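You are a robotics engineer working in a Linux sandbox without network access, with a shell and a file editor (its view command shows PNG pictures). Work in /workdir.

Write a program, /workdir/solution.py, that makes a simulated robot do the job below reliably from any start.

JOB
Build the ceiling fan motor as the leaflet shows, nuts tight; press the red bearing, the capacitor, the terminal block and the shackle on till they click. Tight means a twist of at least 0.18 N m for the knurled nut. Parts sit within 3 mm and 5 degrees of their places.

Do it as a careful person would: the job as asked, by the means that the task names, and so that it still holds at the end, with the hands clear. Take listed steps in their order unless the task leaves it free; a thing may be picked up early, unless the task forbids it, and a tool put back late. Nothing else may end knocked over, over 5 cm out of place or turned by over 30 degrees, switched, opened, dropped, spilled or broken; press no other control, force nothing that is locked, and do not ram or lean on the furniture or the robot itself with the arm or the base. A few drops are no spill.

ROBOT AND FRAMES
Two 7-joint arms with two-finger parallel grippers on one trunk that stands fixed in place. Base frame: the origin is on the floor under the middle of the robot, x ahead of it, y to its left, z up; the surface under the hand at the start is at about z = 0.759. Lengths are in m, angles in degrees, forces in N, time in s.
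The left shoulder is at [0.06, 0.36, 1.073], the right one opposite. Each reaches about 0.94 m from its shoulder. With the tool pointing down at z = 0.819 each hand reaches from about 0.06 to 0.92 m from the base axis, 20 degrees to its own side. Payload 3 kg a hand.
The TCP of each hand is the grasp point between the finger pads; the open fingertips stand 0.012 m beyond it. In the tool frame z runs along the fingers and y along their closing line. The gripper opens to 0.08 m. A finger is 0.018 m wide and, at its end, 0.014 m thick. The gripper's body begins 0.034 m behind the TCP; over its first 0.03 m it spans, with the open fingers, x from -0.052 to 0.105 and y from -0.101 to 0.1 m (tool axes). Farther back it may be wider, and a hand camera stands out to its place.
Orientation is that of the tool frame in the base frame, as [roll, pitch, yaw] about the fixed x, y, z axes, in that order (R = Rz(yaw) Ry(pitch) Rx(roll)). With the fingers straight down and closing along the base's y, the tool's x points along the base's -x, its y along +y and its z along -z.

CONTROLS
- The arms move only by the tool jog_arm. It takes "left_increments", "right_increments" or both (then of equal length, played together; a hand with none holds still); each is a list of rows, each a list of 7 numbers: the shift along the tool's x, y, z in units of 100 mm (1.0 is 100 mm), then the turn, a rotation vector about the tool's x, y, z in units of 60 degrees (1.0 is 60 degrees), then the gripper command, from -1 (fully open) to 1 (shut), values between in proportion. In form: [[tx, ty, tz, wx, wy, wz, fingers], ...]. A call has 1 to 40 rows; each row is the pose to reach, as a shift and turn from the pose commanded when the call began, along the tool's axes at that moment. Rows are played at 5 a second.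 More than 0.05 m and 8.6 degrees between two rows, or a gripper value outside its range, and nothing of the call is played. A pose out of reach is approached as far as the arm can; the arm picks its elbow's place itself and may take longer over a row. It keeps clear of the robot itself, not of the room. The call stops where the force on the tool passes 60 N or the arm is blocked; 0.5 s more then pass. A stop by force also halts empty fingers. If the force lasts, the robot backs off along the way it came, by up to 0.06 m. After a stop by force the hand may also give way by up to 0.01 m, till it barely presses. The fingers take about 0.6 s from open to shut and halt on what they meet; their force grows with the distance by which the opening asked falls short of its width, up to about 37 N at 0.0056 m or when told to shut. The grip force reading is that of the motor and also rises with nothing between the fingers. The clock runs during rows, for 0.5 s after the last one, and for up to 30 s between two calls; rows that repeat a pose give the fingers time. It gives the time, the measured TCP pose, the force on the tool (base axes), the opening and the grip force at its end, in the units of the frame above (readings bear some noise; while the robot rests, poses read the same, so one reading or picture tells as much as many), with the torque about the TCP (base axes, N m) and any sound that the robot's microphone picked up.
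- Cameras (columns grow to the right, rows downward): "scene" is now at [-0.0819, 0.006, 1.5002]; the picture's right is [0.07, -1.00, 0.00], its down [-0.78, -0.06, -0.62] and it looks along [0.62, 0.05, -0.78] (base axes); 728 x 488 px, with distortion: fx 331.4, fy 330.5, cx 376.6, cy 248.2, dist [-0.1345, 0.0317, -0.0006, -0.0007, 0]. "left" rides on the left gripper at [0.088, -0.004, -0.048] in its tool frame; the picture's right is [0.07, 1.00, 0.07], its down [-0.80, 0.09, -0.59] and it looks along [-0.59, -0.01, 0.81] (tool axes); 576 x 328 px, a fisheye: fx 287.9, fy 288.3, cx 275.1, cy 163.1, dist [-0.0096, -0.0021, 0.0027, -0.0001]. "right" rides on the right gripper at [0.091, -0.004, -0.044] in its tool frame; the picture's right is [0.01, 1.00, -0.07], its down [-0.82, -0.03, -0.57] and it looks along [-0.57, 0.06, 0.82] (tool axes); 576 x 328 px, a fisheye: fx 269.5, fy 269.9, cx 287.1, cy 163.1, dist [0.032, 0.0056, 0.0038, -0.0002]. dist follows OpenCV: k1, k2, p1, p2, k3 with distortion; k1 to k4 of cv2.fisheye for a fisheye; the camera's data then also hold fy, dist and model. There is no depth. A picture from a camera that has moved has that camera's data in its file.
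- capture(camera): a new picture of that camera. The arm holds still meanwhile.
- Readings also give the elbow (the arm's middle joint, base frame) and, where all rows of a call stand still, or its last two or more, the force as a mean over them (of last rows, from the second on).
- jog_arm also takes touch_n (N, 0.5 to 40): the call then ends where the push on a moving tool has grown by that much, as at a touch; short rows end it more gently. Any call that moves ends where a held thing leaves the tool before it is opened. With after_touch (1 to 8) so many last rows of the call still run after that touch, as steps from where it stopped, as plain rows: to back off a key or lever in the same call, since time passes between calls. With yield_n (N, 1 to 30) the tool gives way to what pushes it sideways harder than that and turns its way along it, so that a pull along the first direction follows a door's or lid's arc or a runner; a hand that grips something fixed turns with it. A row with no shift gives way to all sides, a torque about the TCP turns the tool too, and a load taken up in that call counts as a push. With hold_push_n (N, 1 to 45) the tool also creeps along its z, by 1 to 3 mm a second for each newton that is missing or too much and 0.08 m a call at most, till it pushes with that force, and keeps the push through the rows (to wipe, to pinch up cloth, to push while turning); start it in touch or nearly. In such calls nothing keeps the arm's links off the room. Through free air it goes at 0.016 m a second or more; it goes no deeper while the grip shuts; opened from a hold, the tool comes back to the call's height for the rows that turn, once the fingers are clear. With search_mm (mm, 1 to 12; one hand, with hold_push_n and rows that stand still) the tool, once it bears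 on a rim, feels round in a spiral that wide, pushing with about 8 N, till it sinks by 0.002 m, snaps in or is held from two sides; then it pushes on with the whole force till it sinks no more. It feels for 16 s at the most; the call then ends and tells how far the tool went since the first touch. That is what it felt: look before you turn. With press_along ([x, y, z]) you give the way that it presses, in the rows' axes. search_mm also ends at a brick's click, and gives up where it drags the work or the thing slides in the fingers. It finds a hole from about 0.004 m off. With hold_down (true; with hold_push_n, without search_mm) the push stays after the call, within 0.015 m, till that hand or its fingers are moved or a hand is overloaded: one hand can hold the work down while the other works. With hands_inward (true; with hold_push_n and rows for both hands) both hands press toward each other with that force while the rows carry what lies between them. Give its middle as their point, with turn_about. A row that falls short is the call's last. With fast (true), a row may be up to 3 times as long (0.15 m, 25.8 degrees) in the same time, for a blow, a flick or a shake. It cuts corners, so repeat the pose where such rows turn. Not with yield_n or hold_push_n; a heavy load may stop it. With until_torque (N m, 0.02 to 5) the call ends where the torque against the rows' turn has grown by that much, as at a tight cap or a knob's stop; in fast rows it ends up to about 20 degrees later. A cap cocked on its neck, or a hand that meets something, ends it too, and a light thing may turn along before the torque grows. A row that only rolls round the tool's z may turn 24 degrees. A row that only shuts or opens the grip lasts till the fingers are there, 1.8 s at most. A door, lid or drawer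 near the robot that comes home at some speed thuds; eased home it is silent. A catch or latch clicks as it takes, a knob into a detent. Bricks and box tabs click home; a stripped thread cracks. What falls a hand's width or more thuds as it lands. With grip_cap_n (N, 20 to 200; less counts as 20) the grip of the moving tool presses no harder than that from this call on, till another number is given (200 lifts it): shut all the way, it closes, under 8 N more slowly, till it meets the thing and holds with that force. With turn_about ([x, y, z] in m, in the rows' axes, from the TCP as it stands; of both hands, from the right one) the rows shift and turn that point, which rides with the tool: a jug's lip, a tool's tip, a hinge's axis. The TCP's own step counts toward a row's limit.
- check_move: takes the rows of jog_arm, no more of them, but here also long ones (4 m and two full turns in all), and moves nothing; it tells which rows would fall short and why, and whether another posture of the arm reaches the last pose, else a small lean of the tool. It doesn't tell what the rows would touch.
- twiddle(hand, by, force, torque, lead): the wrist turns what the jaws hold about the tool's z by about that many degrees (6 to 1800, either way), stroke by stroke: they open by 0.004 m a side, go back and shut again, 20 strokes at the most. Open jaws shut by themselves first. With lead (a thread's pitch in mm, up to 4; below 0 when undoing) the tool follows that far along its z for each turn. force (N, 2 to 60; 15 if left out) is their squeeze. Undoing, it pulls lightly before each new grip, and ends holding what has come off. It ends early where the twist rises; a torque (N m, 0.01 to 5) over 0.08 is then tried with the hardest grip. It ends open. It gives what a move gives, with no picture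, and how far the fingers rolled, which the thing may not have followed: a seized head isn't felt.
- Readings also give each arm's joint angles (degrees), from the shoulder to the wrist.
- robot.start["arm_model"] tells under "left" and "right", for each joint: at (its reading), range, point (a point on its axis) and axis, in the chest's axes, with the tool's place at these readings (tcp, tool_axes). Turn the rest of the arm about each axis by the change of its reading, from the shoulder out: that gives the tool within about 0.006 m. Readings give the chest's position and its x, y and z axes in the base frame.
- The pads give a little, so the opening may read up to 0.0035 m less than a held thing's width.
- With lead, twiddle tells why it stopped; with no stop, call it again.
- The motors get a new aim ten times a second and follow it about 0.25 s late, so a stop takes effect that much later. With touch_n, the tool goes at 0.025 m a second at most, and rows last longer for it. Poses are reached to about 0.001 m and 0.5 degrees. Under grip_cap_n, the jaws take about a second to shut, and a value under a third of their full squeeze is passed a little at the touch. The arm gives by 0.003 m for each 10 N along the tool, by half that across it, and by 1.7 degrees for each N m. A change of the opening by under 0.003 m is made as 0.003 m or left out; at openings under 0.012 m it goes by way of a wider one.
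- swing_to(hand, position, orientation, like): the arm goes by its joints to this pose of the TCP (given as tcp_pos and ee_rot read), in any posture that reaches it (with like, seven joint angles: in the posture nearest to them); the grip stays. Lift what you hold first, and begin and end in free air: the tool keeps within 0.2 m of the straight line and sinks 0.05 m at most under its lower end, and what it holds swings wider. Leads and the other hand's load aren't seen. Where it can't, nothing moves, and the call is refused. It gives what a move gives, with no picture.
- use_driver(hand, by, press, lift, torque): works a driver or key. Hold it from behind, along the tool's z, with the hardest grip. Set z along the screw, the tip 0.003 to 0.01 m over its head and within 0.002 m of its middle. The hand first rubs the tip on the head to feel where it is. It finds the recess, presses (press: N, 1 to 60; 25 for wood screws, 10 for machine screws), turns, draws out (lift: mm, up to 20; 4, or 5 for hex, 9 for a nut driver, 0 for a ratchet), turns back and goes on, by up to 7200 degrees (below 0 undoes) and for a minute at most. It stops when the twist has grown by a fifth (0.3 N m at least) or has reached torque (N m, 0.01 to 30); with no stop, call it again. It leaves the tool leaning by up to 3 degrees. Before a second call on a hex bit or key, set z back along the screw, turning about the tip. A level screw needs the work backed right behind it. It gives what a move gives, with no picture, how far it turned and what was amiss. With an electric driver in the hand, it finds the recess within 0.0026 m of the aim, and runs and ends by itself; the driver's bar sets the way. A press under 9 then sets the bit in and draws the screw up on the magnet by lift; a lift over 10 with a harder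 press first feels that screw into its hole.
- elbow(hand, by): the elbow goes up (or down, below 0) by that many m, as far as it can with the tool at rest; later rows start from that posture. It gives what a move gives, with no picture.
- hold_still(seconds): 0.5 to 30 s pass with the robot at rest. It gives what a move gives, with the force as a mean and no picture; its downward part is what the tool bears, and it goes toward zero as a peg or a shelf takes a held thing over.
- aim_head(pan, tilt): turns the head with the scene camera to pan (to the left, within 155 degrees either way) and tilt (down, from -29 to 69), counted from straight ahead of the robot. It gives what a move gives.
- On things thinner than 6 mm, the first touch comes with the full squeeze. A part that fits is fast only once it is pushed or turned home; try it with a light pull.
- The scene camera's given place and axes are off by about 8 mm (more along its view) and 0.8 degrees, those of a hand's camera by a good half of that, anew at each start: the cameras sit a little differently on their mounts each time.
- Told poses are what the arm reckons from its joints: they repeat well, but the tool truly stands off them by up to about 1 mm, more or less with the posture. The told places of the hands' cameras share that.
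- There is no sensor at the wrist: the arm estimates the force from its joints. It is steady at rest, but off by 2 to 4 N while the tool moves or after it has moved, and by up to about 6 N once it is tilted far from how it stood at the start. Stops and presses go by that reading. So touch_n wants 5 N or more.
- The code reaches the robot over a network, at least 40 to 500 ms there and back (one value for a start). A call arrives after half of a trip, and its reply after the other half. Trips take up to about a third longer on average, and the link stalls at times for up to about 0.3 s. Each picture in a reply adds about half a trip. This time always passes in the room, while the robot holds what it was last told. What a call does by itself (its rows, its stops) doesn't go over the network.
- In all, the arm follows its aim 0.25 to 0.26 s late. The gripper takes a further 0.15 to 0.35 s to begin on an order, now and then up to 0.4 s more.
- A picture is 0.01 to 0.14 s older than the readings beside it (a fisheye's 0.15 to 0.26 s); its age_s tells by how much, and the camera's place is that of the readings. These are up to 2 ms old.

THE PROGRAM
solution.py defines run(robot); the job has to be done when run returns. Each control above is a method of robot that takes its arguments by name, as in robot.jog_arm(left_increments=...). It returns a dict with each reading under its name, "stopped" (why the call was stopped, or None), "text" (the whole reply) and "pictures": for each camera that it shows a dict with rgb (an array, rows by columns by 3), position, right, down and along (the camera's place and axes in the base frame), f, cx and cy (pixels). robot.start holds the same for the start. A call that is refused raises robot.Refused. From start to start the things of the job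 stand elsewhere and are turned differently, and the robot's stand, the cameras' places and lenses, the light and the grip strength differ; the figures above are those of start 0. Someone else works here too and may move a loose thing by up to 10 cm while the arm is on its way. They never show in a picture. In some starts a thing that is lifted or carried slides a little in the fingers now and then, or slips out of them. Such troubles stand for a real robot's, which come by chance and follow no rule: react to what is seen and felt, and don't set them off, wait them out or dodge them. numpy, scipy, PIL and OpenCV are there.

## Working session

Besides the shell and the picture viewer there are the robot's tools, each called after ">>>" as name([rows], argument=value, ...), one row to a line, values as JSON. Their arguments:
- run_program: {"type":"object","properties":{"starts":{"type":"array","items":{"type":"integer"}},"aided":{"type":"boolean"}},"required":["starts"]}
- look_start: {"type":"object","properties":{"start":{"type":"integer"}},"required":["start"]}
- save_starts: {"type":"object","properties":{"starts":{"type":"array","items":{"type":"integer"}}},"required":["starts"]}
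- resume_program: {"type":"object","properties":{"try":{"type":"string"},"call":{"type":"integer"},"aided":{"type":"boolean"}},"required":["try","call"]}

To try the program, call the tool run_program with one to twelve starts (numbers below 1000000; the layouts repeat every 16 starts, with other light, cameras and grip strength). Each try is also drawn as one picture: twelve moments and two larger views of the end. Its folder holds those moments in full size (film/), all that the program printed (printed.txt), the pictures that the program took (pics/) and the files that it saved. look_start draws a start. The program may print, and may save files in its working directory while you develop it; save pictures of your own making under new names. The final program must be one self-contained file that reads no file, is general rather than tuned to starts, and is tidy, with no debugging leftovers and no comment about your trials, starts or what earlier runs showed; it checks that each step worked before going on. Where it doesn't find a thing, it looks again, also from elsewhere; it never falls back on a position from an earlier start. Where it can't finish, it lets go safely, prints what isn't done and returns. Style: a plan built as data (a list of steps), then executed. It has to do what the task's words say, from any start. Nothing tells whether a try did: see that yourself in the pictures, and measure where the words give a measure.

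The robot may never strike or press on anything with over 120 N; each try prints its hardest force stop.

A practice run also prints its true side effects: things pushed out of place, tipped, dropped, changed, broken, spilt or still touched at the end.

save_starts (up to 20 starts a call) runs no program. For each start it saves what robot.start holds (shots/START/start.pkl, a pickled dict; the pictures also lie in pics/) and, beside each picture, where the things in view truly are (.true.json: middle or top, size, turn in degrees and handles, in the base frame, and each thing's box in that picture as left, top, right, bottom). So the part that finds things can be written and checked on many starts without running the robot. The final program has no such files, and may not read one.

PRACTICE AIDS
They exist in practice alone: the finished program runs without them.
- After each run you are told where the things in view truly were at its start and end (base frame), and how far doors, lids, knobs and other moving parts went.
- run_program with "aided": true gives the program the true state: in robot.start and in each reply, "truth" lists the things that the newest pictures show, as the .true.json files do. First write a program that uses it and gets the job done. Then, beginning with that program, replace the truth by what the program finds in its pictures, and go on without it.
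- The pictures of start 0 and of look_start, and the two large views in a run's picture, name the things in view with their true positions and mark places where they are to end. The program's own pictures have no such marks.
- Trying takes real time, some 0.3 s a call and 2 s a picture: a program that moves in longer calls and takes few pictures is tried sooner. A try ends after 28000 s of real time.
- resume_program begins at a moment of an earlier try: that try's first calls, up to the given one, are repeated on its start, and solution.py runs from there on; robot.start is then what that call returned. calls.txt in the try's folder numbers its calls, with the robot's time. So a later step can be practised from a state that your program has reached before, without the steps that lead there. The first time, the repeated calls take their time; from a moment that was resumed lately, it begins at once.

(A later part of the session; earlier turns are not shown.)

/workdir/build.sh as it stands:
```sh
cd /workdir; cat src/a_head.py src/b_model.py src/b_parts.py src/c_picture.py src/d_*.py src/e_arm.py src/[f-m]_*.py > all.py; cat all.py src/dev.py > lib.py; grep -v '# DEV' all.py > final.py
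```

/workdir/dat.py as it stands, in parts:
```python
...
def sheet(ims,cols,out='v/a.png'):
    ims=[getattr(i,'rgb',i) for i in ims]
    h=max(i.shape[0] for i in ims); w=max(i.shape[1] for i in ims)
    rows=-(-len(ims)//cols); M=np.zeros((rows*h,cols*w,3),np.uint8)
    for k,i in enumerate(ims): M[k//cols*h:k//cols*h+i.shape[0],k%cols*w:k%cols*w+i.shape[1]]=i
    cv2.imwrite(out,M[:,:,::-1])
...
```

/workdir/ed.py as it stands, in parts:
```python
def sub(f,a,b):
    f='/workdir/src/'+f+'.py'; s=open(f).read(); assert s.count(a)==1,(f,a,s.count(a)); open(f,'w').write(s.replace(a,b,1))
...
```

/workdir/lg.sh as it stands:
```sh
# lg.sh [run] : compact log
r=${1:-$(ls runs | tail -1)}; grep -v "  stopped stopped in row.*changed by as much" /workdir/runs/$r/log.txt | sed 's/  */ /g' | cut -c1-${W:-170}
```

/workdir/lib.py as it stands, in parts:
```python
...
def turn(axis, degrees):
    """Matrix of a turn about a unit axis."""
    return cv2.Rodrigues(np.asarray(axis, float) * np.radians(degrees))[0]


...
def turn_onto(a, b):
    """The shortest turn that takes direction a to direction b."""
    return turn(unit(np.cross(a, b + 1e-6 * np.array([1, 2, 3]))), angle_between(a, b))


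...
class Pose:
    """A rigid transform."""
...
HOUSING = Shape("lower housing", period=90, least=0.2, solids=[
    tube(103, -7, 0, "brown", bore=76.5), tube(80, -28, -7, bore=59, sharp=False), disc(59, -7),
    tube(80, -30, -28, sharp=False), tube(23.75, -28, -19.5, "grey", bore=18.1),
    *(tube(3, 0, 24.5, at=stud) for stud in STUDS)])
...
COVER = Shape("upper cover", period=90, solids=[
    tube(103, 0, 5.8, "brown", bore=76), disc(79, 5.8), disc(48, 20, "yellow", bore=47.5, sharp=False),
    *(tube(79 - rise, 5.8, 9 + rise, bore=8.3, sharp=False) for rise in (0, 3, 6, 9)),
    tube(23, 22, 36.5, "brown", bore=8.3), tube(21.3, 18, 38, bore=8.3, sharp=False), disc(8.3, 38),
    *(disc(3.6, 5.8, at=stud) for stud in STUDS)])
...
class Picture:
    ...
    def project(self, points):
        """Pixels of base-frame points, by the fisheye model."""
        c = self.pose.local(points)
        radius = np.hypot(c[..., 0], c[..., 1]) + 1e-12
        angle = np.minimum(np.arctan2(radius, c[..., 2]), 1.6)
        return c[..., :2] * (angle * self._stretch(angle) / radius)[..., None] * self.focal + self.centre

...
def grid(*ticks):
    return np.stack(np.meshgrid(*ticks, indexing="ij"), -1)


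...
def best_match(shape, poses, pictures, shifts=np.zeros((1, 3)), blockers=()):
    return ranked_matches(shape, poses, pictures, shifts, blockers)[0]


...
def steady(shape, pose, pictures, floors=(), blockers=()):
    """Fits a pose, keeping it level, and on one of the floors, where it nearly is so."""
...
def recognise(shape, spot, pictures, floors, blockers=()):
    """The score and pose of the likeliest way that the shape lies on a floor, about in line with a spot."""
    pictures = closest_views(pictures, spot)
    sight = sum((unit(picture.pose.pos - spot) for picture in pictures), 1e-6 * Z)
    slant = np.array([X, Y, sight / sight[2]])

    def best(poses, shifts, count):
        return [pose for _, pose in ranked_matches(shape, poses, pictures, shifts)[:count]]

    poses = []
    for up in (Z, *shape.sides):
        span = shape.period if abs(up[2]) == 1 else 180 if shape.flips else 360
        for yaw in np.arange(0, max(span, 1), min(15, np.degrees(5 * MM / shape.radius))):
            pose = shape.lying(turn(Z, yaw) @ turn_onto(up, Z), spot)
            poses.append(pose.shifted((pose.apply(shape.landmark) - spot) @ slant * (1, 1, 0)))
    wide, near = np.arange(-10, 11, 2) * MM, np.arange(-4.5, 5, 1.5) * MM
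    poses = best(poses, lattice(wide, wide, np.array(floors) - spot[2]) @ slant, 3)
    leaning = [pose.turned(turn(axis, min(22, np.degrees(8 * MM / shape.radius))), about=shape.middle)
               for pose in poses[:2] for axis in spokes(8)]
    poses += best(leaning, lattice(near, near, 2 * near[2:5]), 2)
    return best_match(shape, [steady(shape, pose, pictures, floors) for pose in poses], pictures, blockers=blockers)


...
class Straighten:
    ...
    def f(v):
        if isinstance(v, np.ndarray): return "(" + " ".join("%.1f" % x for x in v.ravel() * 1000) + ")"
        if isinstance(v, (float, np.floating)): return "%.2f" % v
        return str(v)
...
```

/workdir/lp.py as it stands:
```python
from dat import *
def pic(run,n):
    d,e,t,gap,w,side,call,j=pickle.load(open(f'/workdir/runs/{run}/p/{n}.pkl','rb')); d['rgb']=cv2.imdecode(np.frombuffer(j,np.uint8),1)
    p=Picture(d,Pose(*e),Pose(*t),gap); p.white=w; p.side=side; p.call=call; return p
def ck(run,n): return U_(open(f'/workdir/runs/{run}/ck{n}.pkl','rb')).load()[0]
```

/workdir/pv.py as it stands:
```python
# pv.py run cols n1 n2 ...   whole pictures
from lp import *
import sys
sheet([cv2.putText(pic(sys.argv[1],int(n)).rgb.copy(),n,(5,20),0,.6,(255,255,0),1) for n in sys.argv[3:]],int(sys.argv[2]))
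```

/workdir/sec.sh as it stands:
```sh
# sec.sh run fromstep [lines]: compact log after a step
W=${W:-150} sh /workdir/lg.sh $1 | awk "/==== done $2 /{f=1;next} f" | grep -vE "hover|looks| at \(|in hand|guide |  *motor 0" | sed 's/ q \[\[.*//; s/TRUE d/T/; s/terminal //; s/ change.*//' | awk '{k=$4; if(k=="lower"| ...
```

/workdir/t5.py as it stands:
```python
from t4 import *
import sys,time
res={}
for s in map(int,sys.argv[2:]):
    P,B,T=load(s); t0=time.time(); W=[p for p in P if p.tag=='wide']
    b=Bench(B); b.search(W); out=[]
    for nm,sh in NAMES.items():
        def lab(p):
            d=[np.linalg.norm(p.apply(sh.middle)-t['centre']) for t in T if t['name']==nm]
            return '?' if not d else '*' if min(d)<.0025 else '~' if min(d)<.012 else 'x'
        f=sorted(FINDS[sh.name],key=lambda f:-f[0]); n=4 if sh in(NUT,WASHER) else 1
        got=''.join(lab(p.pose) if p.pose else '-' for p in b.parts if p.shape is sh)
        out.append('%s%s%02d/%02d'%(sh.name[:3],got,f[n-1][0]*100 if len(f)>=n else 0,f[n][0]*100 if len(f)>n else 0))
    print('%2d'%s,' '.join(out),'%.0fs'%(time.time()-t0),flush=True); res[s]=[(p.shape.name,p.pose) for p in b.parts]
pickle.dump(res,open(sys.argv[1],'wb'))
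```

```bash
cd /workdir && cat ed.py f.sh && cat > e1.py <<'E'
from ed import *
sub('d_wide','''    slant = np.array([X, Y, sight / sight[2]])
''','''    slant, level = np.array([X, Y, sight / sight[2]]), np.mean(floors)
''')
sub('d_wide','''turn_onto(up, Z), spot)
            poses''','''turn_onto(up, Z), np.array([*spot[:2], level]))
            poses''')
sub('d_wide','np.array(floors) - spot[2]) @ slant','np.array(floors) - level) @ slant')
sub('d_wide','''    return best_match(shape, [steady(shape, pose, pictures, floors) for pose in poses], pictures, blockers=blockers)
''','''    score, pose = best_match(shape, [steady(shape, pose, pictures, floors) for pose in poses], pictures, blockers=blockers)
    if shape in (HOUSING, COVER) and score > shape.least:  # only their studs and holes show how they are turned
        turned = best([pose @ Pose(rot=turn(Z, yaw)) for yaw in range(-45, 45)], np.zeros((1, 3)), 1)[0]
        return best_match(shape, [steady(shape, turned, pictures, floors)], pictures, blockers=blockers)
    return score, pose
''')
E
PYTHONPATH=. python e1.py; ./build.sh; OMP_NUM_THREADS=1 python t41.py 16 17 18 19 21 22 > /tmp/a.txt & OMP_NUM_THREADS=1 python t41.py 23 24 25 28 29 30 > /tmp/b.txt; wait; cat /tmp/a.txt /tmp/b.txt | cut -c1-70
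```

```text
def sub(f,a,b):
    f='/workdir/src/'+f+'.py'; s=open(f).read(); assert s.count(a)==1,(f,a,s.count(a)); open(f,'w').write(s.replace(a,b,1))
def cut(f,a,b,new):
    f='/workdir/src/'+f+'.py'; s=open(f).read(); assert s.count(a)==1,(f,a,s.count(a)); i=s.index(a); j=s.index(b,i+1) if b else len(s); open(f,'w').write(s[:i]+new+s[j:])
cd /workdir; ./build.sh; export OMP_NUM_THREADS=1; (python t5.py v0.pkl 0 1 2 3 4 5 6 7 > v/o0.txt 2>&1 &  python t5.py v1.pkl 8 9 10 11 12 13 14 15 > v/o1.txt 2>&1; wait); cat v/o0.txt v/o1.txt
16 true -6 found -5.3 [475.5 -36.3 809.9] spot [-0.  0. -4.] studs -5.
17 true -2 found -1.7 [590.7  50.7 810.6] spot [-2.  0.  2.] studs -2.
18 true 4 found 3.9 [515.1  19.3 810.3] spot [-1.  2.  6.] studs 4.0 [
19 true 3 found 3.3 [461.9   4.  803.2] spot [ 1.  2. -5.] studs 3.0 [
21 true 0 found -0.2 [559.8 -70.4 801.8] spot [-1.  1.  1.] studs 0.0 
22 true 5 found 4.5 [424.6  16.  816.2] spot [-1. -1.  2.] studs 5.0 [
23 true -3 found -2.4 [449.8 -50.2 801.1] spot [ 1. -1. -3.] studs -2.
24 true -1 found -0.8 [436.5  61.4 805.5] spot [-1.  2. -2.] studs -1.
25 true -6 found -5.7 [505.2  -9.4 819. ] spot [-0.  0.  8.] studs -6.
28 true -1 found -0.9 [428.8  12.1 818.2] spot [ 1. -0. -1.] studs -1.
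29 true 3 found 2.6 [439.5  19.7 813.9] spot [-0.  1. -0.] studs 3.0 [
30 true 6 found 6.2 [500.4  14.5 815.9] spot [-1.  0.  3.] studs 6.0 [
```

```bash
cd /workdir && W=190 sh lg.sh 038_start24 | awk '/==== done 7 /{f=1;next} f' | sed 's/ q \[\[.*//' | grep -v "motor 0" | head -70
```

```text
 390 682 p88 examine washer 0.69 (521.3 257.4 772.5) tilt 0.00 yaw -1.85 change (0.3 -0.1 1.3)
 390 682 p88 plan washer left cost 12.61 pitch 0.00 open 35.00 yaws -340.82 -220.25 tilts 0.00 0.00 rise 8.96
 394 692 p89 hover 0.65 (-0.2 -0.1 0.0) -0.30 (-0.3 -0.1 0.0)
 397 698 p89 gripped True 15.60 18.00 (1.1 -0.3 0.2)
 403 709 p91 in hand 0.64 (0.0 0.0 0.0) 0.00 0.64
 407 717 p91 lower 7 (-0.5 -0.2 0.7) F (2.1 0.1 1.2) 
 407 717 p91 at (-0.5 -0.2 0.7)
 419 737 p93 inspect 0.49 0.48 (0.0 -0.5 -0.0) tilt 0.77 yaw -0.31 TRUE d[-0.7, 0.1, 0.5] yaw -64.0 tilt 1 z [0.814, 0.816]
 419 737 p93 ==== done 8 put on washer 1
 426 750 p95 examine washer 0.65 (513.0 214.3 772.5) tilt 0.00 yaw -2.50 change (-2.9 3.2 1.3)
 426 750 p95 missing washer [np.float64(0.017296535956938808), np.float64(0.03387639847411762)]
 426 750 p95 missing washer [np.float64(0.021325357650961774), np.float64(0.02252100761952964)]
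 426 750 p95 found washer (450.4 271.7 764.5) tilt 0.00 [0.69, 0.62, 0.65, 0.1, 0.65, 0.37, 0.07]
 426 750 p95 found washer (454.5 218.2 768.6) tilt 36.45 [0.69, 0.62, 0.65, 0.1, 0.65, 0.37, 0.07]
 426 750 p95 plan washer left cost 15.22 pitch 15.00 open 35.00 yaws -350.82 -40.02 tilts 15.00 15.00 rise 5.66
 430 760 p96 hover 0.63 (-0.2 -0.0 0.0) 0.78 (-0.4 -0.1 0.0)
 433 766 p96 gripped True 16.70 18.00 (0.2 -0.2 0.3)
 438 772 p98 in hand 0.72 (0.0 0.0 0.0) 0.00 0.72
 446 784 p98 lower 7 (0.0 0.3 12.3) F (0.4 -1.5 2.3) 
 446 784 p98 at (0.0 0.3 12.3)
 448 788 p98 lower 7 (0.1 -0.2 12.7) F (0.3 0.2 0.6) 
 448 788 p98 at (-0.5 -0.6 12.7)
 450 791 p98 lower 7 (0.0 -0.4 12.7) F (-0.2 0.2 1.1) 
 450 791 p98 at (0.5 -0.6 12.7)
 452 796 p98 lower 7 (0.4 0.3 0.0) F (0.1 -0.5 1.6) 
 452 796 p98 at (-0.2 1.0 0.0)
 462 812 p100 inspect 0.52 0.51 (0.5 1.3 -0.3) tilt 2.69 yaw 0.56 TRUE d[0.2, -0.2, -0.3] yaw 140.0 tilt 1 z [0.813, 0.815]
 462 812 p100 ==== done 9 put on washer 2
 469 825 p102 examine washer 0.70 (454.4 218.0 768.4) tilt 38.42 yaw -10.02 change (-0.0 -0.1 -0.2)
 469 825 p102 missing nut [np.float64(0.04444708524305918), np.float64(0.004859692494020603)]
 469 825 p102 found nut (556.1 175.5 780.2) tilt 99.89 [0.1, 0.3, 0.05, 0.23, 0.0, 0.17]
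 469 825 p102 plan washer left cost 15.44 pitch 53.03 open 35.00 yaws -312.25 -357.25 tilts 15.00 15.00 rise 0.00
 472 831 p103 hover 0.76 (-0.1 -0.1 0.0) 1.48 (-0.2 -0.1 0.0)
 475 840 p103 gripped True 16.30 18.00 (-0.2 -0.1 -0.7)
 480 848 p104 lower 7 (0.4 -0.7 0.7) F (-0.3 -1.4 4.9) 
 490 862 p106 examine washer 0.73 (502.6 324.7 764.5) tilt 0.00 yaw -0.34 change (1.8 -0.1 -4.2)
 490 862 p106 missing nut [np.float64(0.09998354175130199)]
 490 862 p106 found nut (569.3 268.2 776.4) tilt 51.12 [0.07, 0.07, 0.31, 0.13, 0.0, 0.07]
 490 862 p106 plan washer left cost 11.98 pitch 15.00 open 35.00 yaws -353.91 -353.91 tilts 15.00 15.00 rise 0.00
 494 872 p107 hover 0.70 (-0.2 -0.2 0.0) 1.89 (-0.3 -0.1 0.0)
 497 879 p107 gripped True 0.00 18.00 (1.8 1.0 0.9)
 499 882 p107 TROUBLE put on washer 3 the fingers missed the washer ['attempt', 'do', 'fetch', 'take']
 507 894 p109 examine washer 0.74 (501.3 324.6 764.5) tilt 0.00 yaw 2.02 change (-1.1 0.1 0.0)
 507 894 p109 plan washer left cost 11.87 pitch 15.00 open 35.00 yaws -22.16 -22.16 tilts 15.00 15.00 rise 0.00
 511 903 p110 hover 0.69 (-0.2 -0.2 0.0) 1.43 (-0.2 -0.1 0.0)
 514 910 p110 gripped True 0.00 18.00 (0.1 -0.7 1.3)
 516 914 p110 TROUBLE put on washer 3 the fingers missed the washer ['attempt', 'do', 'fetch', 'take']
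 524 924 p112 examine washer 0.75 (501.8 325.9 764.5) tilt 0.00 yaw -3.89 change (0.8 1.5 -0.0)
 524 924 p112 missing nut [np.float64(0.028156483383897445)]
 524 924 p112 plan washer left cost 15.75 pitch 30.00 open 35.00 yaws -43.89 -43.89 tilts 30.00 30.00 rise 0.00
 528 935 p113 hover 0.54 (-0.0 0.0 0.0) -3.27 (-0.7 0.9 0.0)
 531 942 p113 stopped stopped in row 1 (left hand): the force on the tool passed its limit at 193 N (the readings are from after the stop); the commanded pose is now the measured one (499.3 
 531 942 p113 gripped True 0.00 18.00 (-1.1 0.3 1.5)
 533 945 p113 TROUBLE put on washer 3 the fingers missed the washer ['attempt', 'do', 'fetch', 'take']
 541 957 p115 examine washer 0.71 (502.2 326.1 763.1) tilt 0.00 yaw -5.57 change (0.4 0.2 -1.4)
 541 957 p115 TROUBLE put on washer 3 there is no way to grip the washer ['attempt', 'do', 'fetch', 'plan_detour']
 549 971 p115 END [('lower housing', [436.8, 62.2, 817.8])]
```

```bash
cd /workdir && (sh f.sh > /tmp/f.txt 2>&1 &) ; python pv.py 038_start24 3 87 89 90 94 96 103 107 110 113; cat src/g_grasp.py
```

```text
# ------------------------------------------------------------------------- grasps

@dataclass
class Grasp:
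    """A way to hold a part: the tool's pose in the part's frame, and the width between the pads.

    grounded: whether the fingertips have to be set down on what the part lies on.
    """
    tool: Pose
    width: float
    cost: float
    grounded: bool = False


def pinches(width, low, pitches, best=0, rolls=(0,), yaws=(0,), depth=9, off_axis=0.0, cost=0):
    """Grasps across a part's axis, in millimetres. The pads reach down to low and past the axis by depth."""
    grasps = []
    for yaw, pitch, roll in itertools.product(yaws, pitches, rolls):
        rot = turn(Z, yaw) @ turn(X, roll) @ turn(Y, pitch) @ DOWN
        pinch = np.array([0, off_axis, low + depth * abs(rot[2, 2])]) * MM + HALF_PAD * abs(rot[2, 0]) * Z
        tool = Pose(pinch - rot[:, 2] * (FINGERTIP - depth * MM), rot)
        grasps.append(Grasp(tool, width * MM, cost + 0.15 * abs(pitch - best) + 1.5 * abs(roll), grounded=0 < low < 1))
    return grasps


SLIGHT, STEEP = (0, 15, -15, 30, -30), (0, 15, -15, 30, -30, 45, -45, 60, -60, 75, -75, 90, -90)
GRASPS = {
    RED_BEARING: pinches(35, 4.5, STEEP[:7], depth=4),
    ROTOR: pinches(11.5, 1.5, SLIGHT[:3], yaws=(0, 180), off_axis=70.25),
    STATOR: pinches(14, 95, SLIGHT),
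    SPACER: pinches(23, 2.5, STEEP[:7]),
    BLUE_BEARING: pinches(35, 2, STEEP[:7]),
    COVER: pinches(46, 21.5, (*SLIGHT, 45), best=45, yaws=range(0, 90, 15)),
    WASHER: (pinches(18, -6.3, (0,), depth=7.3) + pinches(18, -4.5, (0,), rolls=(4, -4), depth=5.5)
             + pinches(18, -3, SLIGHT[:3], rolls=(0, 4, -4, 8, -8), depth=4, cost=10)
             + pinches(18, 0.8, (0,), depth=1, cost=40)),
    NUT: pinches(25, 10.5, STEEP, depth=7),
    COLLAR: pinches(32, 4, STEEP[:7], depth=7),
    CARRIER: pinches(26.6, 7, SLIGHT, yaws=(0, 180), depth=7) + pinches(26.6, 12, SLIGHT, yaws=(90, 270), depth=5, cost=8),
    BLOCK: pinches(31.4, 7.5, STEEP, depth=5) + pinches(17.6, 7.5, STEEP, yaws=(90,), depth=5, cost=2),
    CAPACITOR: pinches(27, 15, SLIGHT[:3], depth=9) + pinches(27, 26, STEEP, depth=6, cost=3),
    SHACKLE: pinches(29, 33, STEEP, yaws=(90,), depth=5) + pinches(25, 33, STEEP, depth=5, cost=4),
}

# Clearance round the hand in millimetres, the room beside each pad, and the cost of working that close.
CLOSENESS = ((6, 8.5 * MM, 0), (3, 5.5 * MM, 5), (1, 3.5 * MM, 20))


def makeshift_grasps(bench, part):
    """Ways to pinch a part however it lies, with the fingertips as low as its surroundings let them go."""
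    cleared, body, grasps = bench.relief(without=part), np.vstack([solid.surface(12 * MM) for solid in HAND]), []
    skin = part.pose.apply(thinned(part.shape.fine_skin, 2000))
    lengthwise = heading(part.pose.rot[:, 0 if abs(part.pose.rot[2, 0]) < 0.3 and part.shape.period else 2])
    for yaw, pitch, aside in itertools.product(range(0, 360, 15), (*SLIGHT, 45, 52, 59), (0, -5, 5)):
        rot = turn(Z, lengthwise + yaw) @ turn(Y, pitch) @ DOWN
        across = (skin - part.middle) @ rot[:, 1]
        width = round(np.ptp(across), 3)
        if width > min(np.ptp(skin @ turn(Z, other) @ rot[:, 1]) for other in (-30, -15, 15, 30)) + 2 * MM:
            continue
        tool = Pose(part.middle + rot @ (aside * MM, (across.min() + across.max()) / 2, -4 * MM), rot)
        fingers = np.vstack([finger_points(width), finger_points(width + 12 * MM)])
        lacks = [cleared.depth(tool.apply(fingers)).max() + 0.5 * MM, cleared.depth(tool.apply(body), 3).max() + 2 * MM]
        lack = max(0.0, *lacks)
        tool = tool.shifted(lack * Z)
        between = tool.local(skin)
        between = between[(np.abs(between[:, 0]) < HALF_PAD) & (np.abs(between[:, 2] - 3 * MM) < HALF_PAD)]
        ends = [between[side * between[:, 1] > 0.47 * width] for side in (-1, 1)]
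        if width < WIDEST - 18 * MM and all(map(len, ends)):
            skew = angle_between(ends[1].mean(0) - ends[0].mean(0), Y)
            cost = 0.5 * skew + 0.1 * abs(pitch) + 0.5 * abs(aside) + lack / MM
            grasps += [Grasp(part.pose.inverse() @ tool, width, cost, grounded=lacks[0] == lack > 4 * MM)] * int(skew < 15)
    return grasps


@dataclass
class Transfer:
    """How a part gets to a goal.

    spin: the part's end pose in the goal's frame.
    rise: how far above the goal the hand has to let go.
    """
    arm: Arm
    grasp: Grasp
    opening: float
    goal: Pose
    spin: Pose
    rise: float


def within_reach(bench, arm, tool):
    """Whether the arm gets there on its own side of the robot, with its elbow clear of the wall."""
    angles = arm.kinematics.solve(tool) if tool.pos[1] * arm.inward < 0.27 else None
    if angles is None:
        return False
    shoulder, _, _, elbow, wrist, *_ = (bench.wall_gap(point[None]) for point in arm.kinematics.forward(angles)[1])
    return elbow > min(0.13, shoulder - 0.02) and wrist > 0.09


def plan_transfer(bench, arms, part, goals, drop, shunned, makeshift=False):
    """The easiest way to take a part and let it go at most drop above one of the goals, or None.

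    shunned: tool poses at which taking it has not worked.
    makeshift: whether any pinch will do, since the part only has to be moved out of a tight spot.
    """
    grasps, spins = (makeshift_grasps(bench, part), [Pose()]) if makeshift else (GRASPS[part.shape], part.shape.spins)
    crowded, cleared = bench.relief(), bench.relief(without=part)

    def for_taking(arm, grasp, tool):
        if tool.axis[2] < -0.3 and cleared.depth(tool.apply(finger_points(grasp.width))).max() < 0:
            for margin, slack, cost in CLOSENESS:
                hand = tool.apply(arm.outline(grasp.width + 2 * slack))
                if crowded.depth(hand, margin).max() < 0 and bench.wall_gap(hand) > 2 * margin * MM:
                    repeats = sum(tool.near(other, 30 * MM, 25) for other in shunned)
                    yield cost + arm.strain(tool) + 0.03 * (180 - tool.tilt) + 6 * repeats, grasp.width + 2 * slack
                    return

    def for_leaving(arm, grasp, tool):
        hand = tool.apply(arm.outline(grasp.width + 7 * MM))
        for margin, _, cost in CLOSENESS:
            rise = max(0.0, cleared.depth(hand, margin).max())
            if rise <= drop:
                yield cost + arm.strain(tool) + 2 * rise / drop, rise
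                return

    options = []
    for arm, grasp in itertools.product(arms, grasps):
        grips = [(spin, spin @ grasp.tool) for spin in spins]
        takes = [(*take, spin, part.pose @ grip) for spin, grip in grips for take in for_taking(arm, grasp, part.pose @ grip)]
        leaves = [(*leave, goal, spin, goal @ grip) for goal in goals if takes for spin, grip in grips
                  for leave in for_leaving(arm, grasp, goal @ grip)]
        for (take_cost, opening, first, start), (leave_cost, rise, goal, second, end) in itertools.product(takes, leaves):
            twist = start.offset(end)[1] * (1 if part.shape is STATOR else 0.02)
            cost = grasp.cost + take_cost + leave_cost + twist
            options.append((cost, start, end, arm, grasp, opening, goal, first, second, rise))
    reaches = lru_cache(maxsize=None)(within_reach)
    for cost, start, end, arm, grasp, opening, goal, first, second, rise in sorted(options, key=lambda option: option[0]):
        if reaches(bench, arm, start) and reaches(bench, arm, end) and reaches(bench, arm, end.shifted(0.1 * Z)):
            log("plan", part.shape.name, arm.side, "cost", cost, "pitch", 180 - grasp.tool.tilt, "open", opening / MM, "yaws", start.yaw - 180, end.yaw - 180, "tilts", 180 - start.tilt, 180 - end.tilt, "rise", rise / MM)  # DEV
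            return Transfer(arm, replace(grasp, tool=first @ grasp.tool), opening, goal, second @ first.inverse(), rise)
    return None
```

View /workdir/v/a.png

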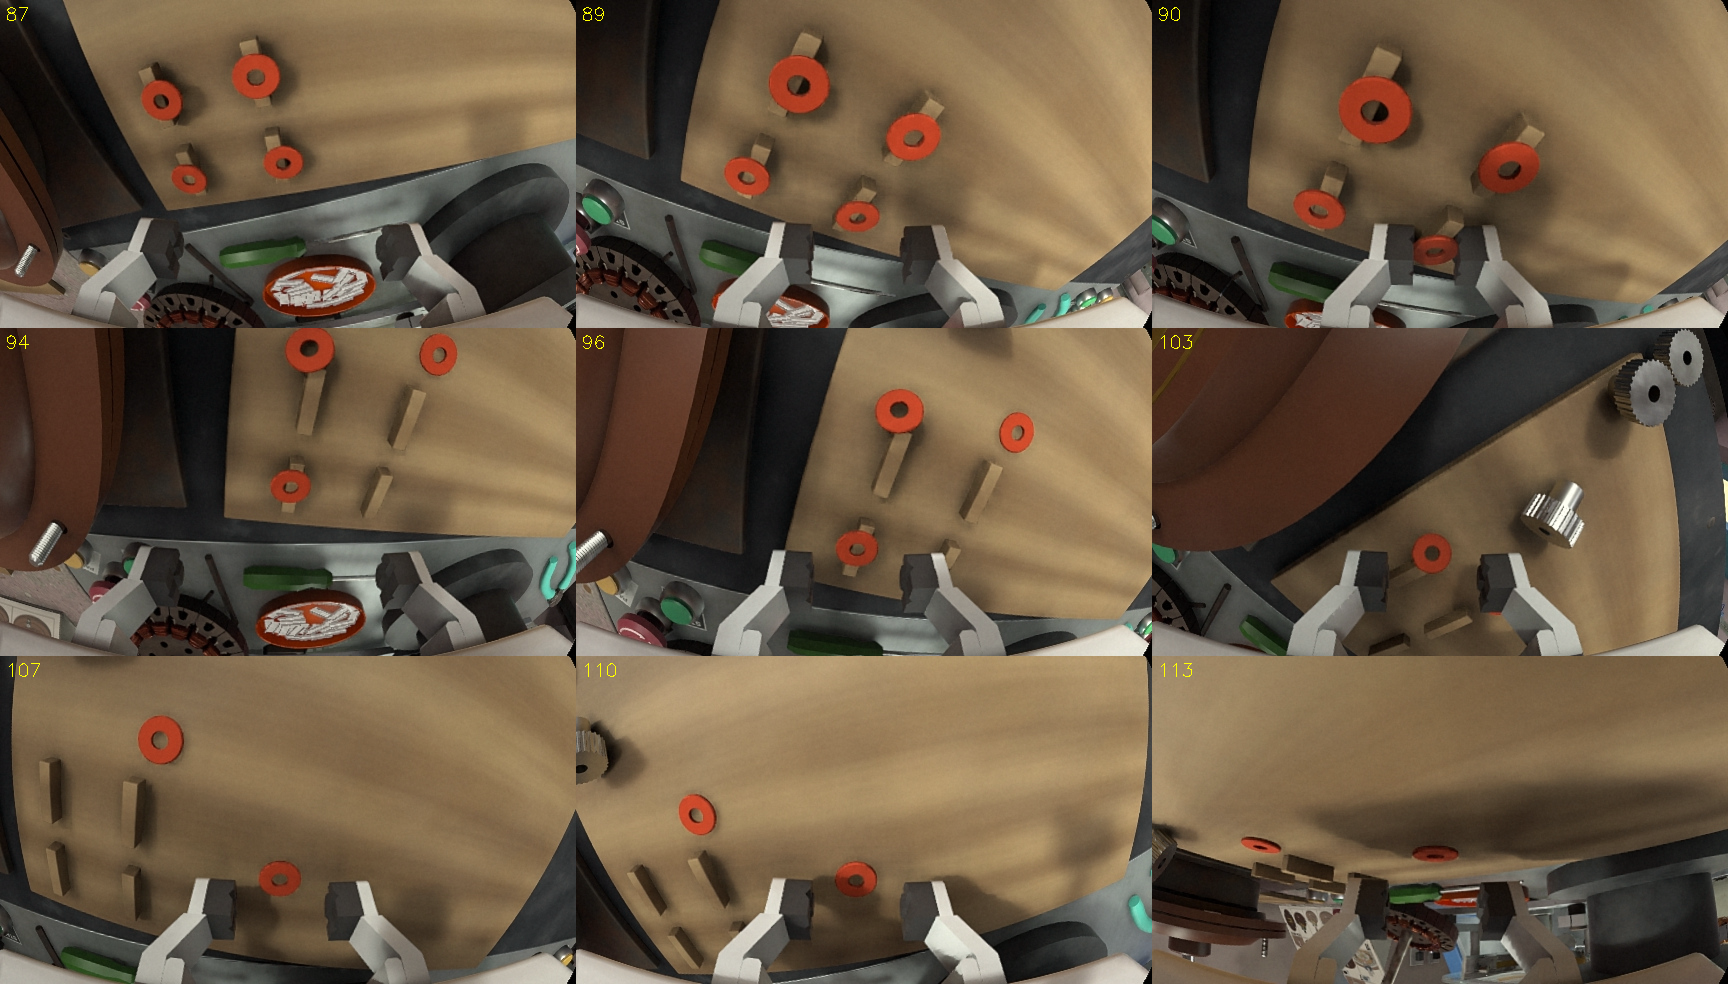

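```bash
cd /workdir && sed -n '/^def ortho/,/^def [a-z]*(/p' dat.py | head -14; sed -n '395,427p' runs/038_start24/calls.txt | tr '\n' ';'; cat > t42.py <<'E'
from lp import *
run='038_start24'
ims=[]
for n in (87,90,94,95):
    p=pic(run,n)
    xs=np.arange(0.58,0.40,-0.0004); ys=np.arange(0.33,0.15,-0.0004)
    P=grid(xs,ys,[0.7715])[:,:,0]
    px=p.project(P.reshape(-1,3)).reshape(*P.shape[:2],2).astype(np.float32)
    im=cv2.remap(p.rgb,px[...,0],px[...,1],1)
    for k in range(0,450,50): im[k,::3]=255; im[::3,k]=255
    ims.append(im)
for n in range(89,96): p=pic(run,n); print(n,p.call,(p.tool.pos*1000).round(),round(p.tool.yaw),round(p.tool.tilt))
sheet(ims,4)
E
python t42.py
```

```text
def ortho(p,B,x0,x1,y0,y1,z,res):
    A,C=np.meshgrid(np.arange(x1,x0,-res),np.arange(y1,y0,-res),indexing='ij')
    uv=p.project(B.apply(np.stack([A,C,A*0+z],-1))).astype(np.float32)
    return cv2.remap(p.rgb,uv[...,0],uv[...,1],cv2.INTER_CUBIC)
395 694.3 s jog_arm;396 696.5 s jog_arm;397 698.2 s jog_arm;398 698.5 s capture;399 700.3 s jog_arm;400 700.7 s check_move;401 706.2 s jog_arm;402 709.4 s jog_arm;403 709.7 s capture;404 711.2 s jog_arm;405 712.6 s jog_arm;406 714.0 s jog_arm;407 716.9 s jog_arm;408 718.1 s jog_arm;409 719.7 s jog_arm;410 721.3 s jog_arm;411 723.9 s jog_arm;412 725.2 s jog_arm;413 728.7 s swing_to;414 730.7 s jog_arm;415 731.1 s capture;416 733.0 s jog_arm;417 736.0 s swing_to;418 737.3 s jog_arm;419 737.6 s capture;420 740.4 s swing_to;421 742.2 s jog_arm;422 742.6 s capture;423 744.3 s jog_arm;424 748.6 s swing_to;425 750.1 s jog_arm;426 750.5 s capture;427 753.9 s jog_arm;89 394 [522. 258. 793.] -161 180
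90 398 [522. 257. 777.] -161 180
91 403 [501.  -2. 851.] -40 180
92 415 [499.   4. 867.] 99 165
93 419 [488.  -2. 891.] 159 180
94 422 [526. 210. 817.] 179 180
95 426 [508. 205. 817.] 39 180
```

View /workdir/v/a.png

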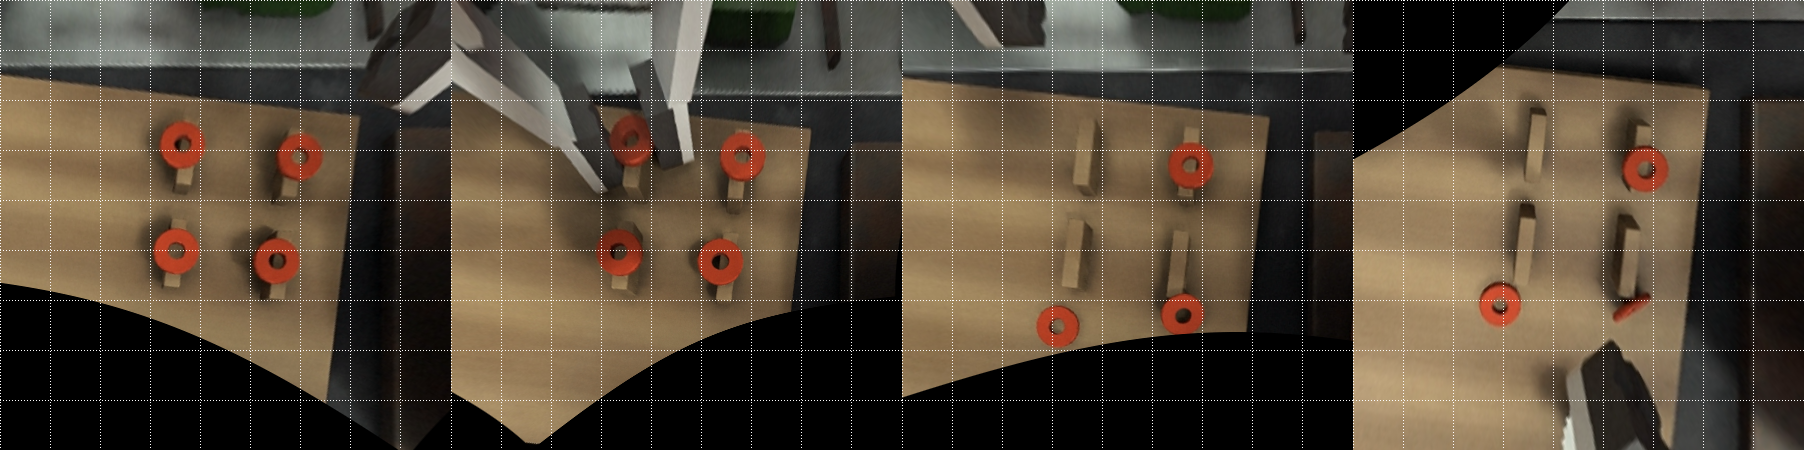

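```bash
cd /workdir
W=170 sh sec.sh 038_start16 5 16; echo; W=170 sh lg.sh 038_start16 | awk '/==== done 15 /{f=1;next} /==== done 16 /{f=0} f' | grep -v "motor 0" | sed 's/TRUE d//; s/ tilt.*z / /' | head -40; echo;  W=170 sh sec.sh 038_start16 19 24
```

```text
 309 580 p76 examine blue bearing 0.75 (448.8 -254.9 772.9) tilt 0.00 yaw 1.73
 309 580 p76 missing capacitor [np.float64(0.00823589144220821)]
 309 580 p76 found capacitor (361.3 -379.3 777.0) tilt 90.00 [0.06, 0.05, 0.31, 0.54, 0.13, 0.07]
 309 580 p76 plan blue bearing right cost 5.00 pitch 15.00 open 52.00 yaws -315.31 -315.47 tilts 15.00 15.00 rise 31.90
 316 595 p77 gripped True 33.80 35.00 (0.1 -0.1 -0.0)
 328 618 p79 lower 20 (0.5 0.8 39.5) F (1.3 -0.6 -4.5) 
 338 635 p81 inspect 0.08 0.18 (-0.5 0.4 73.4) tilt 10.25 yaw -0.45 T[0.4, -0.5, -0.2] yaw -91.0 tilt 6 z [0.898, 0.914]
 338 635 p81 TROUBLE slide on the blue bearing the blue bearing is not home ['attempt', 'do']
 344 647 p83 inspect 0.13 0.18 (-0.3 -0.5 72.5) tilt 10.66 yaw 0.12 T[0.4, -0.2, 0.7] yaw -91.0 tilt 6 z [0.898, 0.914]
 397 736 p100 TROUBLE slide on the blue bearing the blue bearing is not to be seen ['attempt', 'do', 'fetch', 'examine', 'seek']
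 403 749 p102 inspect 0.41 0.54 (0.2 -0.1 72.8) tilt 5.86 yaw -0.63 T[0.1, -0.1, 0.3] yaw -91.0 tilt 6 z [0.898, 0.914]
 409 763 p102 press 0.90 42.54 (-0.3 -1.8) (0.5 -0.4) (0.0 -0.0 -10.0) 
 410 765 p102 press 9.40 42.64 (-0.3 -1.0) (-0.1 -0.4) (0.0 -0.1 -10.0) 
 411 767 p102 press 16.30 42.64 (-0.5 0.7) (0.2 -0.9) (0.1 -0.1 -10.0) 
  ...17  425 792 p102 press 30.30 0.34 (-2.2 2.7) (0.9 -2.0) (0.1 -0.0 -10.0) 
 433 806 p104 inspect 0.61 0.59 (0.7 -0.3 29.6) tilt 2.18 yaw -0.86 T[0.0, 0.8, 0.5] yaw -90.0 tilt 1 z [0.857, 0.868]

 814 1593 p177 run down 1888 -0.18 (-0.6 -3.1 1.5) [-0.8, -0.6, 0.0] yaw 63.0 [0.82, 0.843]
 818 1605 p177 test False 1888 44.70 -0.21 25.20 [-0.8, -0.6, 0.0] yaw 19.0 [0.82, 0.843]
 841 1700 p179 run down 1888 0.07 (0.9 0.9 -0.6) [0.0, 0.0, 0.0] yaw -32.0 [0.82, 0.843]
 845 1711 p179 test False 1888 45.20 0.14 25.20 [0.0, 0.0, 0.0] yaw -78.0 [0.82, 0.843]
 869 1807 p181 run down 1888 -0.07 (-1.7 -3.2 1.4) [-0.2, 0.2, 0.0] yaw 122.0 [0.82, 0.843]
 873 1818 p181 test False 1888 45.10 -0.09 25.20 [-0.2, 0.2, 0.0] yaw 77.0 [0.82, 0.843]
 894 1911 p183 run down 1888 0.09 (1.5 -0.7 0.1) [-0.6, 0.6, 0.0] yaw -136.0 [0.82, 0.843]
 898 1924 p183 test False 1888 44.90 0.09 24.80 [-0.6, 0.6, 0.0] yaw 179.0 [0.82, 0.843]
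 914 1964 p185 run down 2286.70 0.25 (-0.4 -2.6 0.8) [0.1, -0.1, -0.4] yaw 96.0 [0.819, 0.843]
 918 1972 p185 stopped stopped in row 6 (right hand): the torque grew by the amount asked; the commanded pose is now the measured one (532.6 -107.8 842.8) (1.7 -1.8 1.8)
 918 1972 p185 tight True 2286.70 12.70 0.13 24.80 [0.1, -0.1, -0.4] yaw 95.0 [0.819, 0.843]
 940 2022 p187 run down 2287.20 0.10 (-0.3 -0.1 3.0) [-0.2, -0.2, -0.4] yaw 24.0 [0.82, 0.843]
 944 2032 p187 stopped stopped in row 9 (left hand): the torque grew by the amount asked; the commanded pose is now the measured one (547.5 21.1 842.7) (-0.4 0.0 1.1)
 944 2032 p187 tight True 2287.20 20.90 0.09 24.80 [-0.2, -0.2, -0.4] yaw 24.0 [0.82, 0.843]
 961 2072 p189 run down 2287.10 0.06 (-2.9 -2.3 4.7) [-0.3, 0.3, -0.4] yaw -176.0 [0.82, 0.843]
 965 2081 p189 stopped stopped in row 6 (right hand): the torque grew by the amount asked; the commanded pose is now the measured one (403.5 -92.9 842.5) (1.0 -1.1 1.6)
 965 2081 p189 tight True 2287.10 12.70 0.02 24.80 [-0.3, -0.7, -0.4] yaw -176.0 [0.82, 0.843]
 981 2122 p191 run down 2286.90 0.09 (-0.2 -1.1 0.4) [-0.1, 0.2, -0.4] yaw -65.0 [0.82, 0.843]
 985 2131 p191 stopped stopped in row 8 (left hand): the torque grew by the amount asked; the commanded pose is now the measured one (417.9 35.7 842.3) (0.6 1.0 -0.6)
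 985 2131 p191 tight True 2286.90 18.60 0.35 24.80 [-0.1, 0.2, -0.4] yaw -65.0 [0.82, 0.843]
1000 2161 p193 run down 2299.40 0.13 (0.6 -2.7 3.4) [-0.0, 0.5, -0.4] yaw 95.0 [0.82, 0.843]
1004 2176 p193 loose False 2299.40 107.70 0.31 24.80 [-0.0, 0.5, -0.4] yaw 94.0 [0.82, 0.843]
1008 2185 p193 stopped stopped in row 5 (right hand): the torque grew by the amount asked; the commanded pose is now the measured one (531.7 -108.5 842.4) (1.2 -3.1 2.3)
1008 2185 p193 tight True 2407.10 11.50 -0.10 24.80 [-0.0, 0.5, -0.4] yaw 94.0 [0.82, 0.843]
1023 2217 p195 run down 2308.10 0.26 (0.7 0.3 -1.2) [-0.6, 0.2, -0.4] yaw 24.0 [0.82, 0.843]
1027 2232 p195 loose False 2308.10 107.90 0.28 24.50 [-0.6, 0.2, -0.4] yaw 23.0 [0.82, 0.843]
1031 2250 p195 loose False 2416.00 108.10 0.23 24.50 [-0.6, 0.2, -0.4] yaw 23.0 [0.82, 0.843]
1035 2260 p195 stopped stopped in row 8 (left hand): the torque grew by the amount asked; the commanded pose is now the measured one (547.4 20.2 843.1) (0.4 0.7 2.3)
1035 2260 p195 tight True 2524.10 21.30 -0.02 24.50 [-0.6, 0.2, -0.4] yaw 23.0 [0.82, 0.843]
1052 2292 p197 run down 2299.80 -0.04 (0.1 -2.8 1.5) [0.2, 0.3, -0.4] yaw -177.0 [0.82, 0.843]
1056 2299 p197 stopped stopped in row 5 (right hand): the torque grew by the amount asked; the commanded pose is now the measured one (402.8 -93.3 842.4) (2.0 -1.8 -0.3)
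1056 2299 p197 tight True 2299.80 8.80 -0.06 24.80 [0.2, 0.3, -0.4] yaw -177.0 [0.82, 0.843]
1071 2334 p199 run down 2305.50 0.34 (0.6 0.1 0.5) [-0.3, -0.1, -0.4] yaw -65.0 [0.82, 0.843]
1075 2342 p199 stopped stopped in row 8 (left hand): the torque grew by the amount asked; the commanded pose is now the measured one (417.9 36.4 842.3) (0.8 0.9 -1.0)
1075 2342 p199 tight True 2305.50 19.70 0.18 24.80 [-0.3, -0.1, -0.4] yaw -66.0 [0.82, 0.843]

1216 2615 p228 examine capacitor 0.63 (361.1 -376.0 781.4) tilt 90.00 yaw 171.63
1216 2615 p228 plan capacitor right cost 15.94 pitch 45.00 open 44.00 yaws -278.37 -320.00 tilts 45.00 45.00 rise 5.05
1222 2629 p229 gripped True 25.90 27.00 (-0.2 0.1 -0.1)
1227 2640 p230 lower 7 (0.5 -0.8 1.8) F (-1.3 -3.2 1.8) heard: snap
1238 2660 p232 examine capacitor 0.59 (501.1 -355.3 791.9) tilt 0.00 yaw -3.06
1238 2660 p232 plan capacitor right cost 0.35 pitch 0.00 open 44.00 yaws -305.31 -305.80 tilts 0.00 0.00 rise 0.00
1244 2676 p233 gripped True 26.60 27.00 (-0.1 0.1 0.3)
1249 2684 p235 SLID 0.29 (0.5 -0.4 17.0) 0.00 0.09
1258 2700 p235 lower 20 (-0.9 0.6 4.3) F (0.9 -2.5 7.1) 
1259 2702 p235 lower 20 (1.5 0.9 8.5) F (0.4 -2.6 20.0) 
1270 2720 p237 carrier 0.47 (-0.7 1.0 -0.2) yaw -2.80 lean 3.00 T[0.5, 0.0, -0.2] yaw -101.0 tilt 0 z [0.864, 0.885]
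1270 2720 p237 inspect 0.02 0.03 (1.3 1.0 -6.0) tilt 13.41 yaw 0.59 TRUE none
1270 2720 p237 carrier 0.47 (-0.3 1.1 -0.2) yaw -2.82 lean 3.00 T[0.5, 0.0, -0.2] yaw -101.0 tilt 0 z [0.864, 0.885]
1270 2720 p237 TROUBLE press on the capacitor the capacitor is not home ['attempt', 'do']
1276 2733 p239 carrier 0.47 (0.1 0.9 -0.2) yaw -3.83 lean 3.00 T[0.1, 0.3, -0.2] yaw -101.0 tilt 0 z [0.864, 0.885]
1276 2733 p239 inspect 0.02 0.02 (0.0 -2.6 0.5) tilt 9.67 yaw -0.16 TRUE none
1276 2733 p239 carrier 0.47 (-0.3 0.9 -0.2) yaw -4.21 lean 3.00 T[0.1, 0.2, -0.2] yaw -101.0 tilt 0 z [0.864, 0.885]
1329 2820 p256 TROUBLE press on the capacitor the capacitor is not to be seen ['attempt', 'do', 'fetch', 'examine', 'seek']
1335 2840 p258 carrier 0.53 (-0.4 0.2 1.0) yaw -4.20 lean 0.00 T[0.2, 1.0, -1.3] yaw -101.0 tilt 0 z [0.864, 0.885]
1335 2840 p258 inspect 0.02 0.04 (1.3 0.3 -3.1) tilt 12.26 yaw 0.47 TRUE none
1335 2840 p258 carrier 0.53 (-0.2 0.5 0.5) yaw -4.09 lean 0.00 T[0.2, 1.0, -0.8] yaw -101.0 tilt 0 z [0.864, 0.885]
1390 2934 p275 TROUBLE press on the capacitor the capacitor is not to be seen ['attempt', 'do', 'fetch', 'examine', 'seek']
1396 2952 p277 carrier 0.52 (-0.3 0.4 0.5) yaw -4.22 lean 0.00 T[0.3, 1.0, -0.8] yaw -101.0 tilt 0 z [0.864, 0.885]
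1396 2952 p277 inspect 0.01 0.03 (0.9 1.0 -9.9) tilt 6.28 yaw 3.15 TRUE none
```

```bash
cd /workdir && sleep 120; cat /tmp/f.txt | cut -c1-220
```

```text
(no output)
```

```bash
cd /workdir && python pv.py 038_start16 3 80 81 101 233 234 235; cat /tmp/f.txt | cut -c1-200
```

```text
(no output)
```

View /workdir/v/a.png

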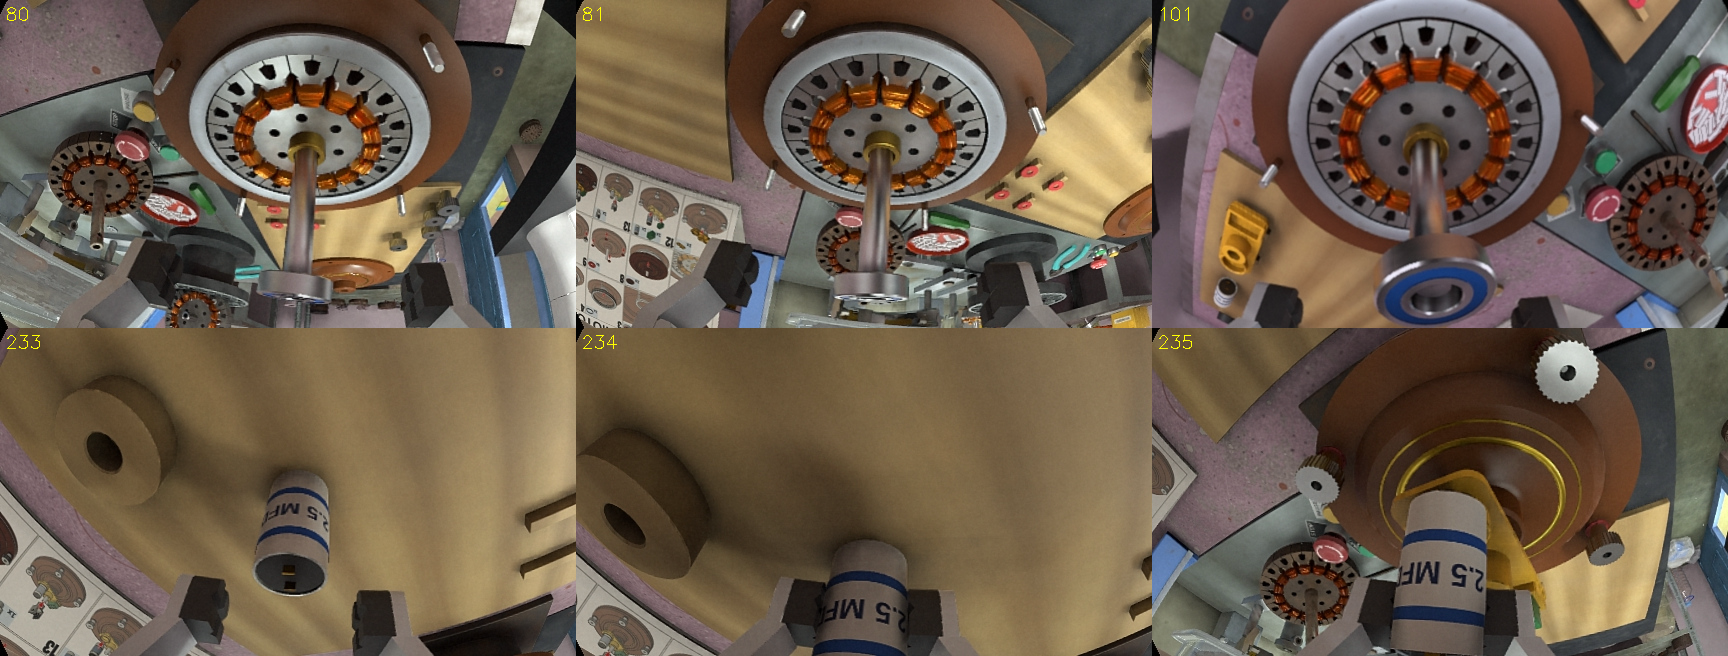

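```bash
cd /workdir && cat /tmp/f.txt | cut -c1-200; cat t37.py
```

```text
from lp import *
import re,lib,collections
R=collections.defaultdict(list)
for r in sys.argv[1:]:
    for l in open(f'runs/{r}/log.txt'):
        m=re.search(r'examine (.*?) [\d.]+ \((.*?)\) tilt (\S+) yaw (\S+)',l)
        if m: sh=SHAPES[m[1]]; pose=Pose(np.array(m[2].split(),float)*MM-sh.middle,turn(Z,float(m[4])))
        m=re.search(r'p(\d+) gripped',l)
        if m: a=int(m[1])+1
        m=re.search(r'p(\d+) (SLID|in hand)',l)
        if m:
            p,q=pic(r,a),pic(r,int(m[1])); o=[]; lib.log=lambda *a:o.append(a)
            t=time.time(); find_slip(sh,p.tool.inverse()@pose,p.in_frame(p.tool),q.in_frame(q.tool)); o=o[0]
            R[sh.name].append('%d'%(o[1]*100)+('*' if m[2]=='SLID' else '')+('[%s %s %.0f %d]'%(r[9:],(o[2]*1000).round(1),o[3],o[4]*100) if o[0]=='SLID' else ''))
for k,v in R.items(): print(k,*v)
print(time.time()-t)
```

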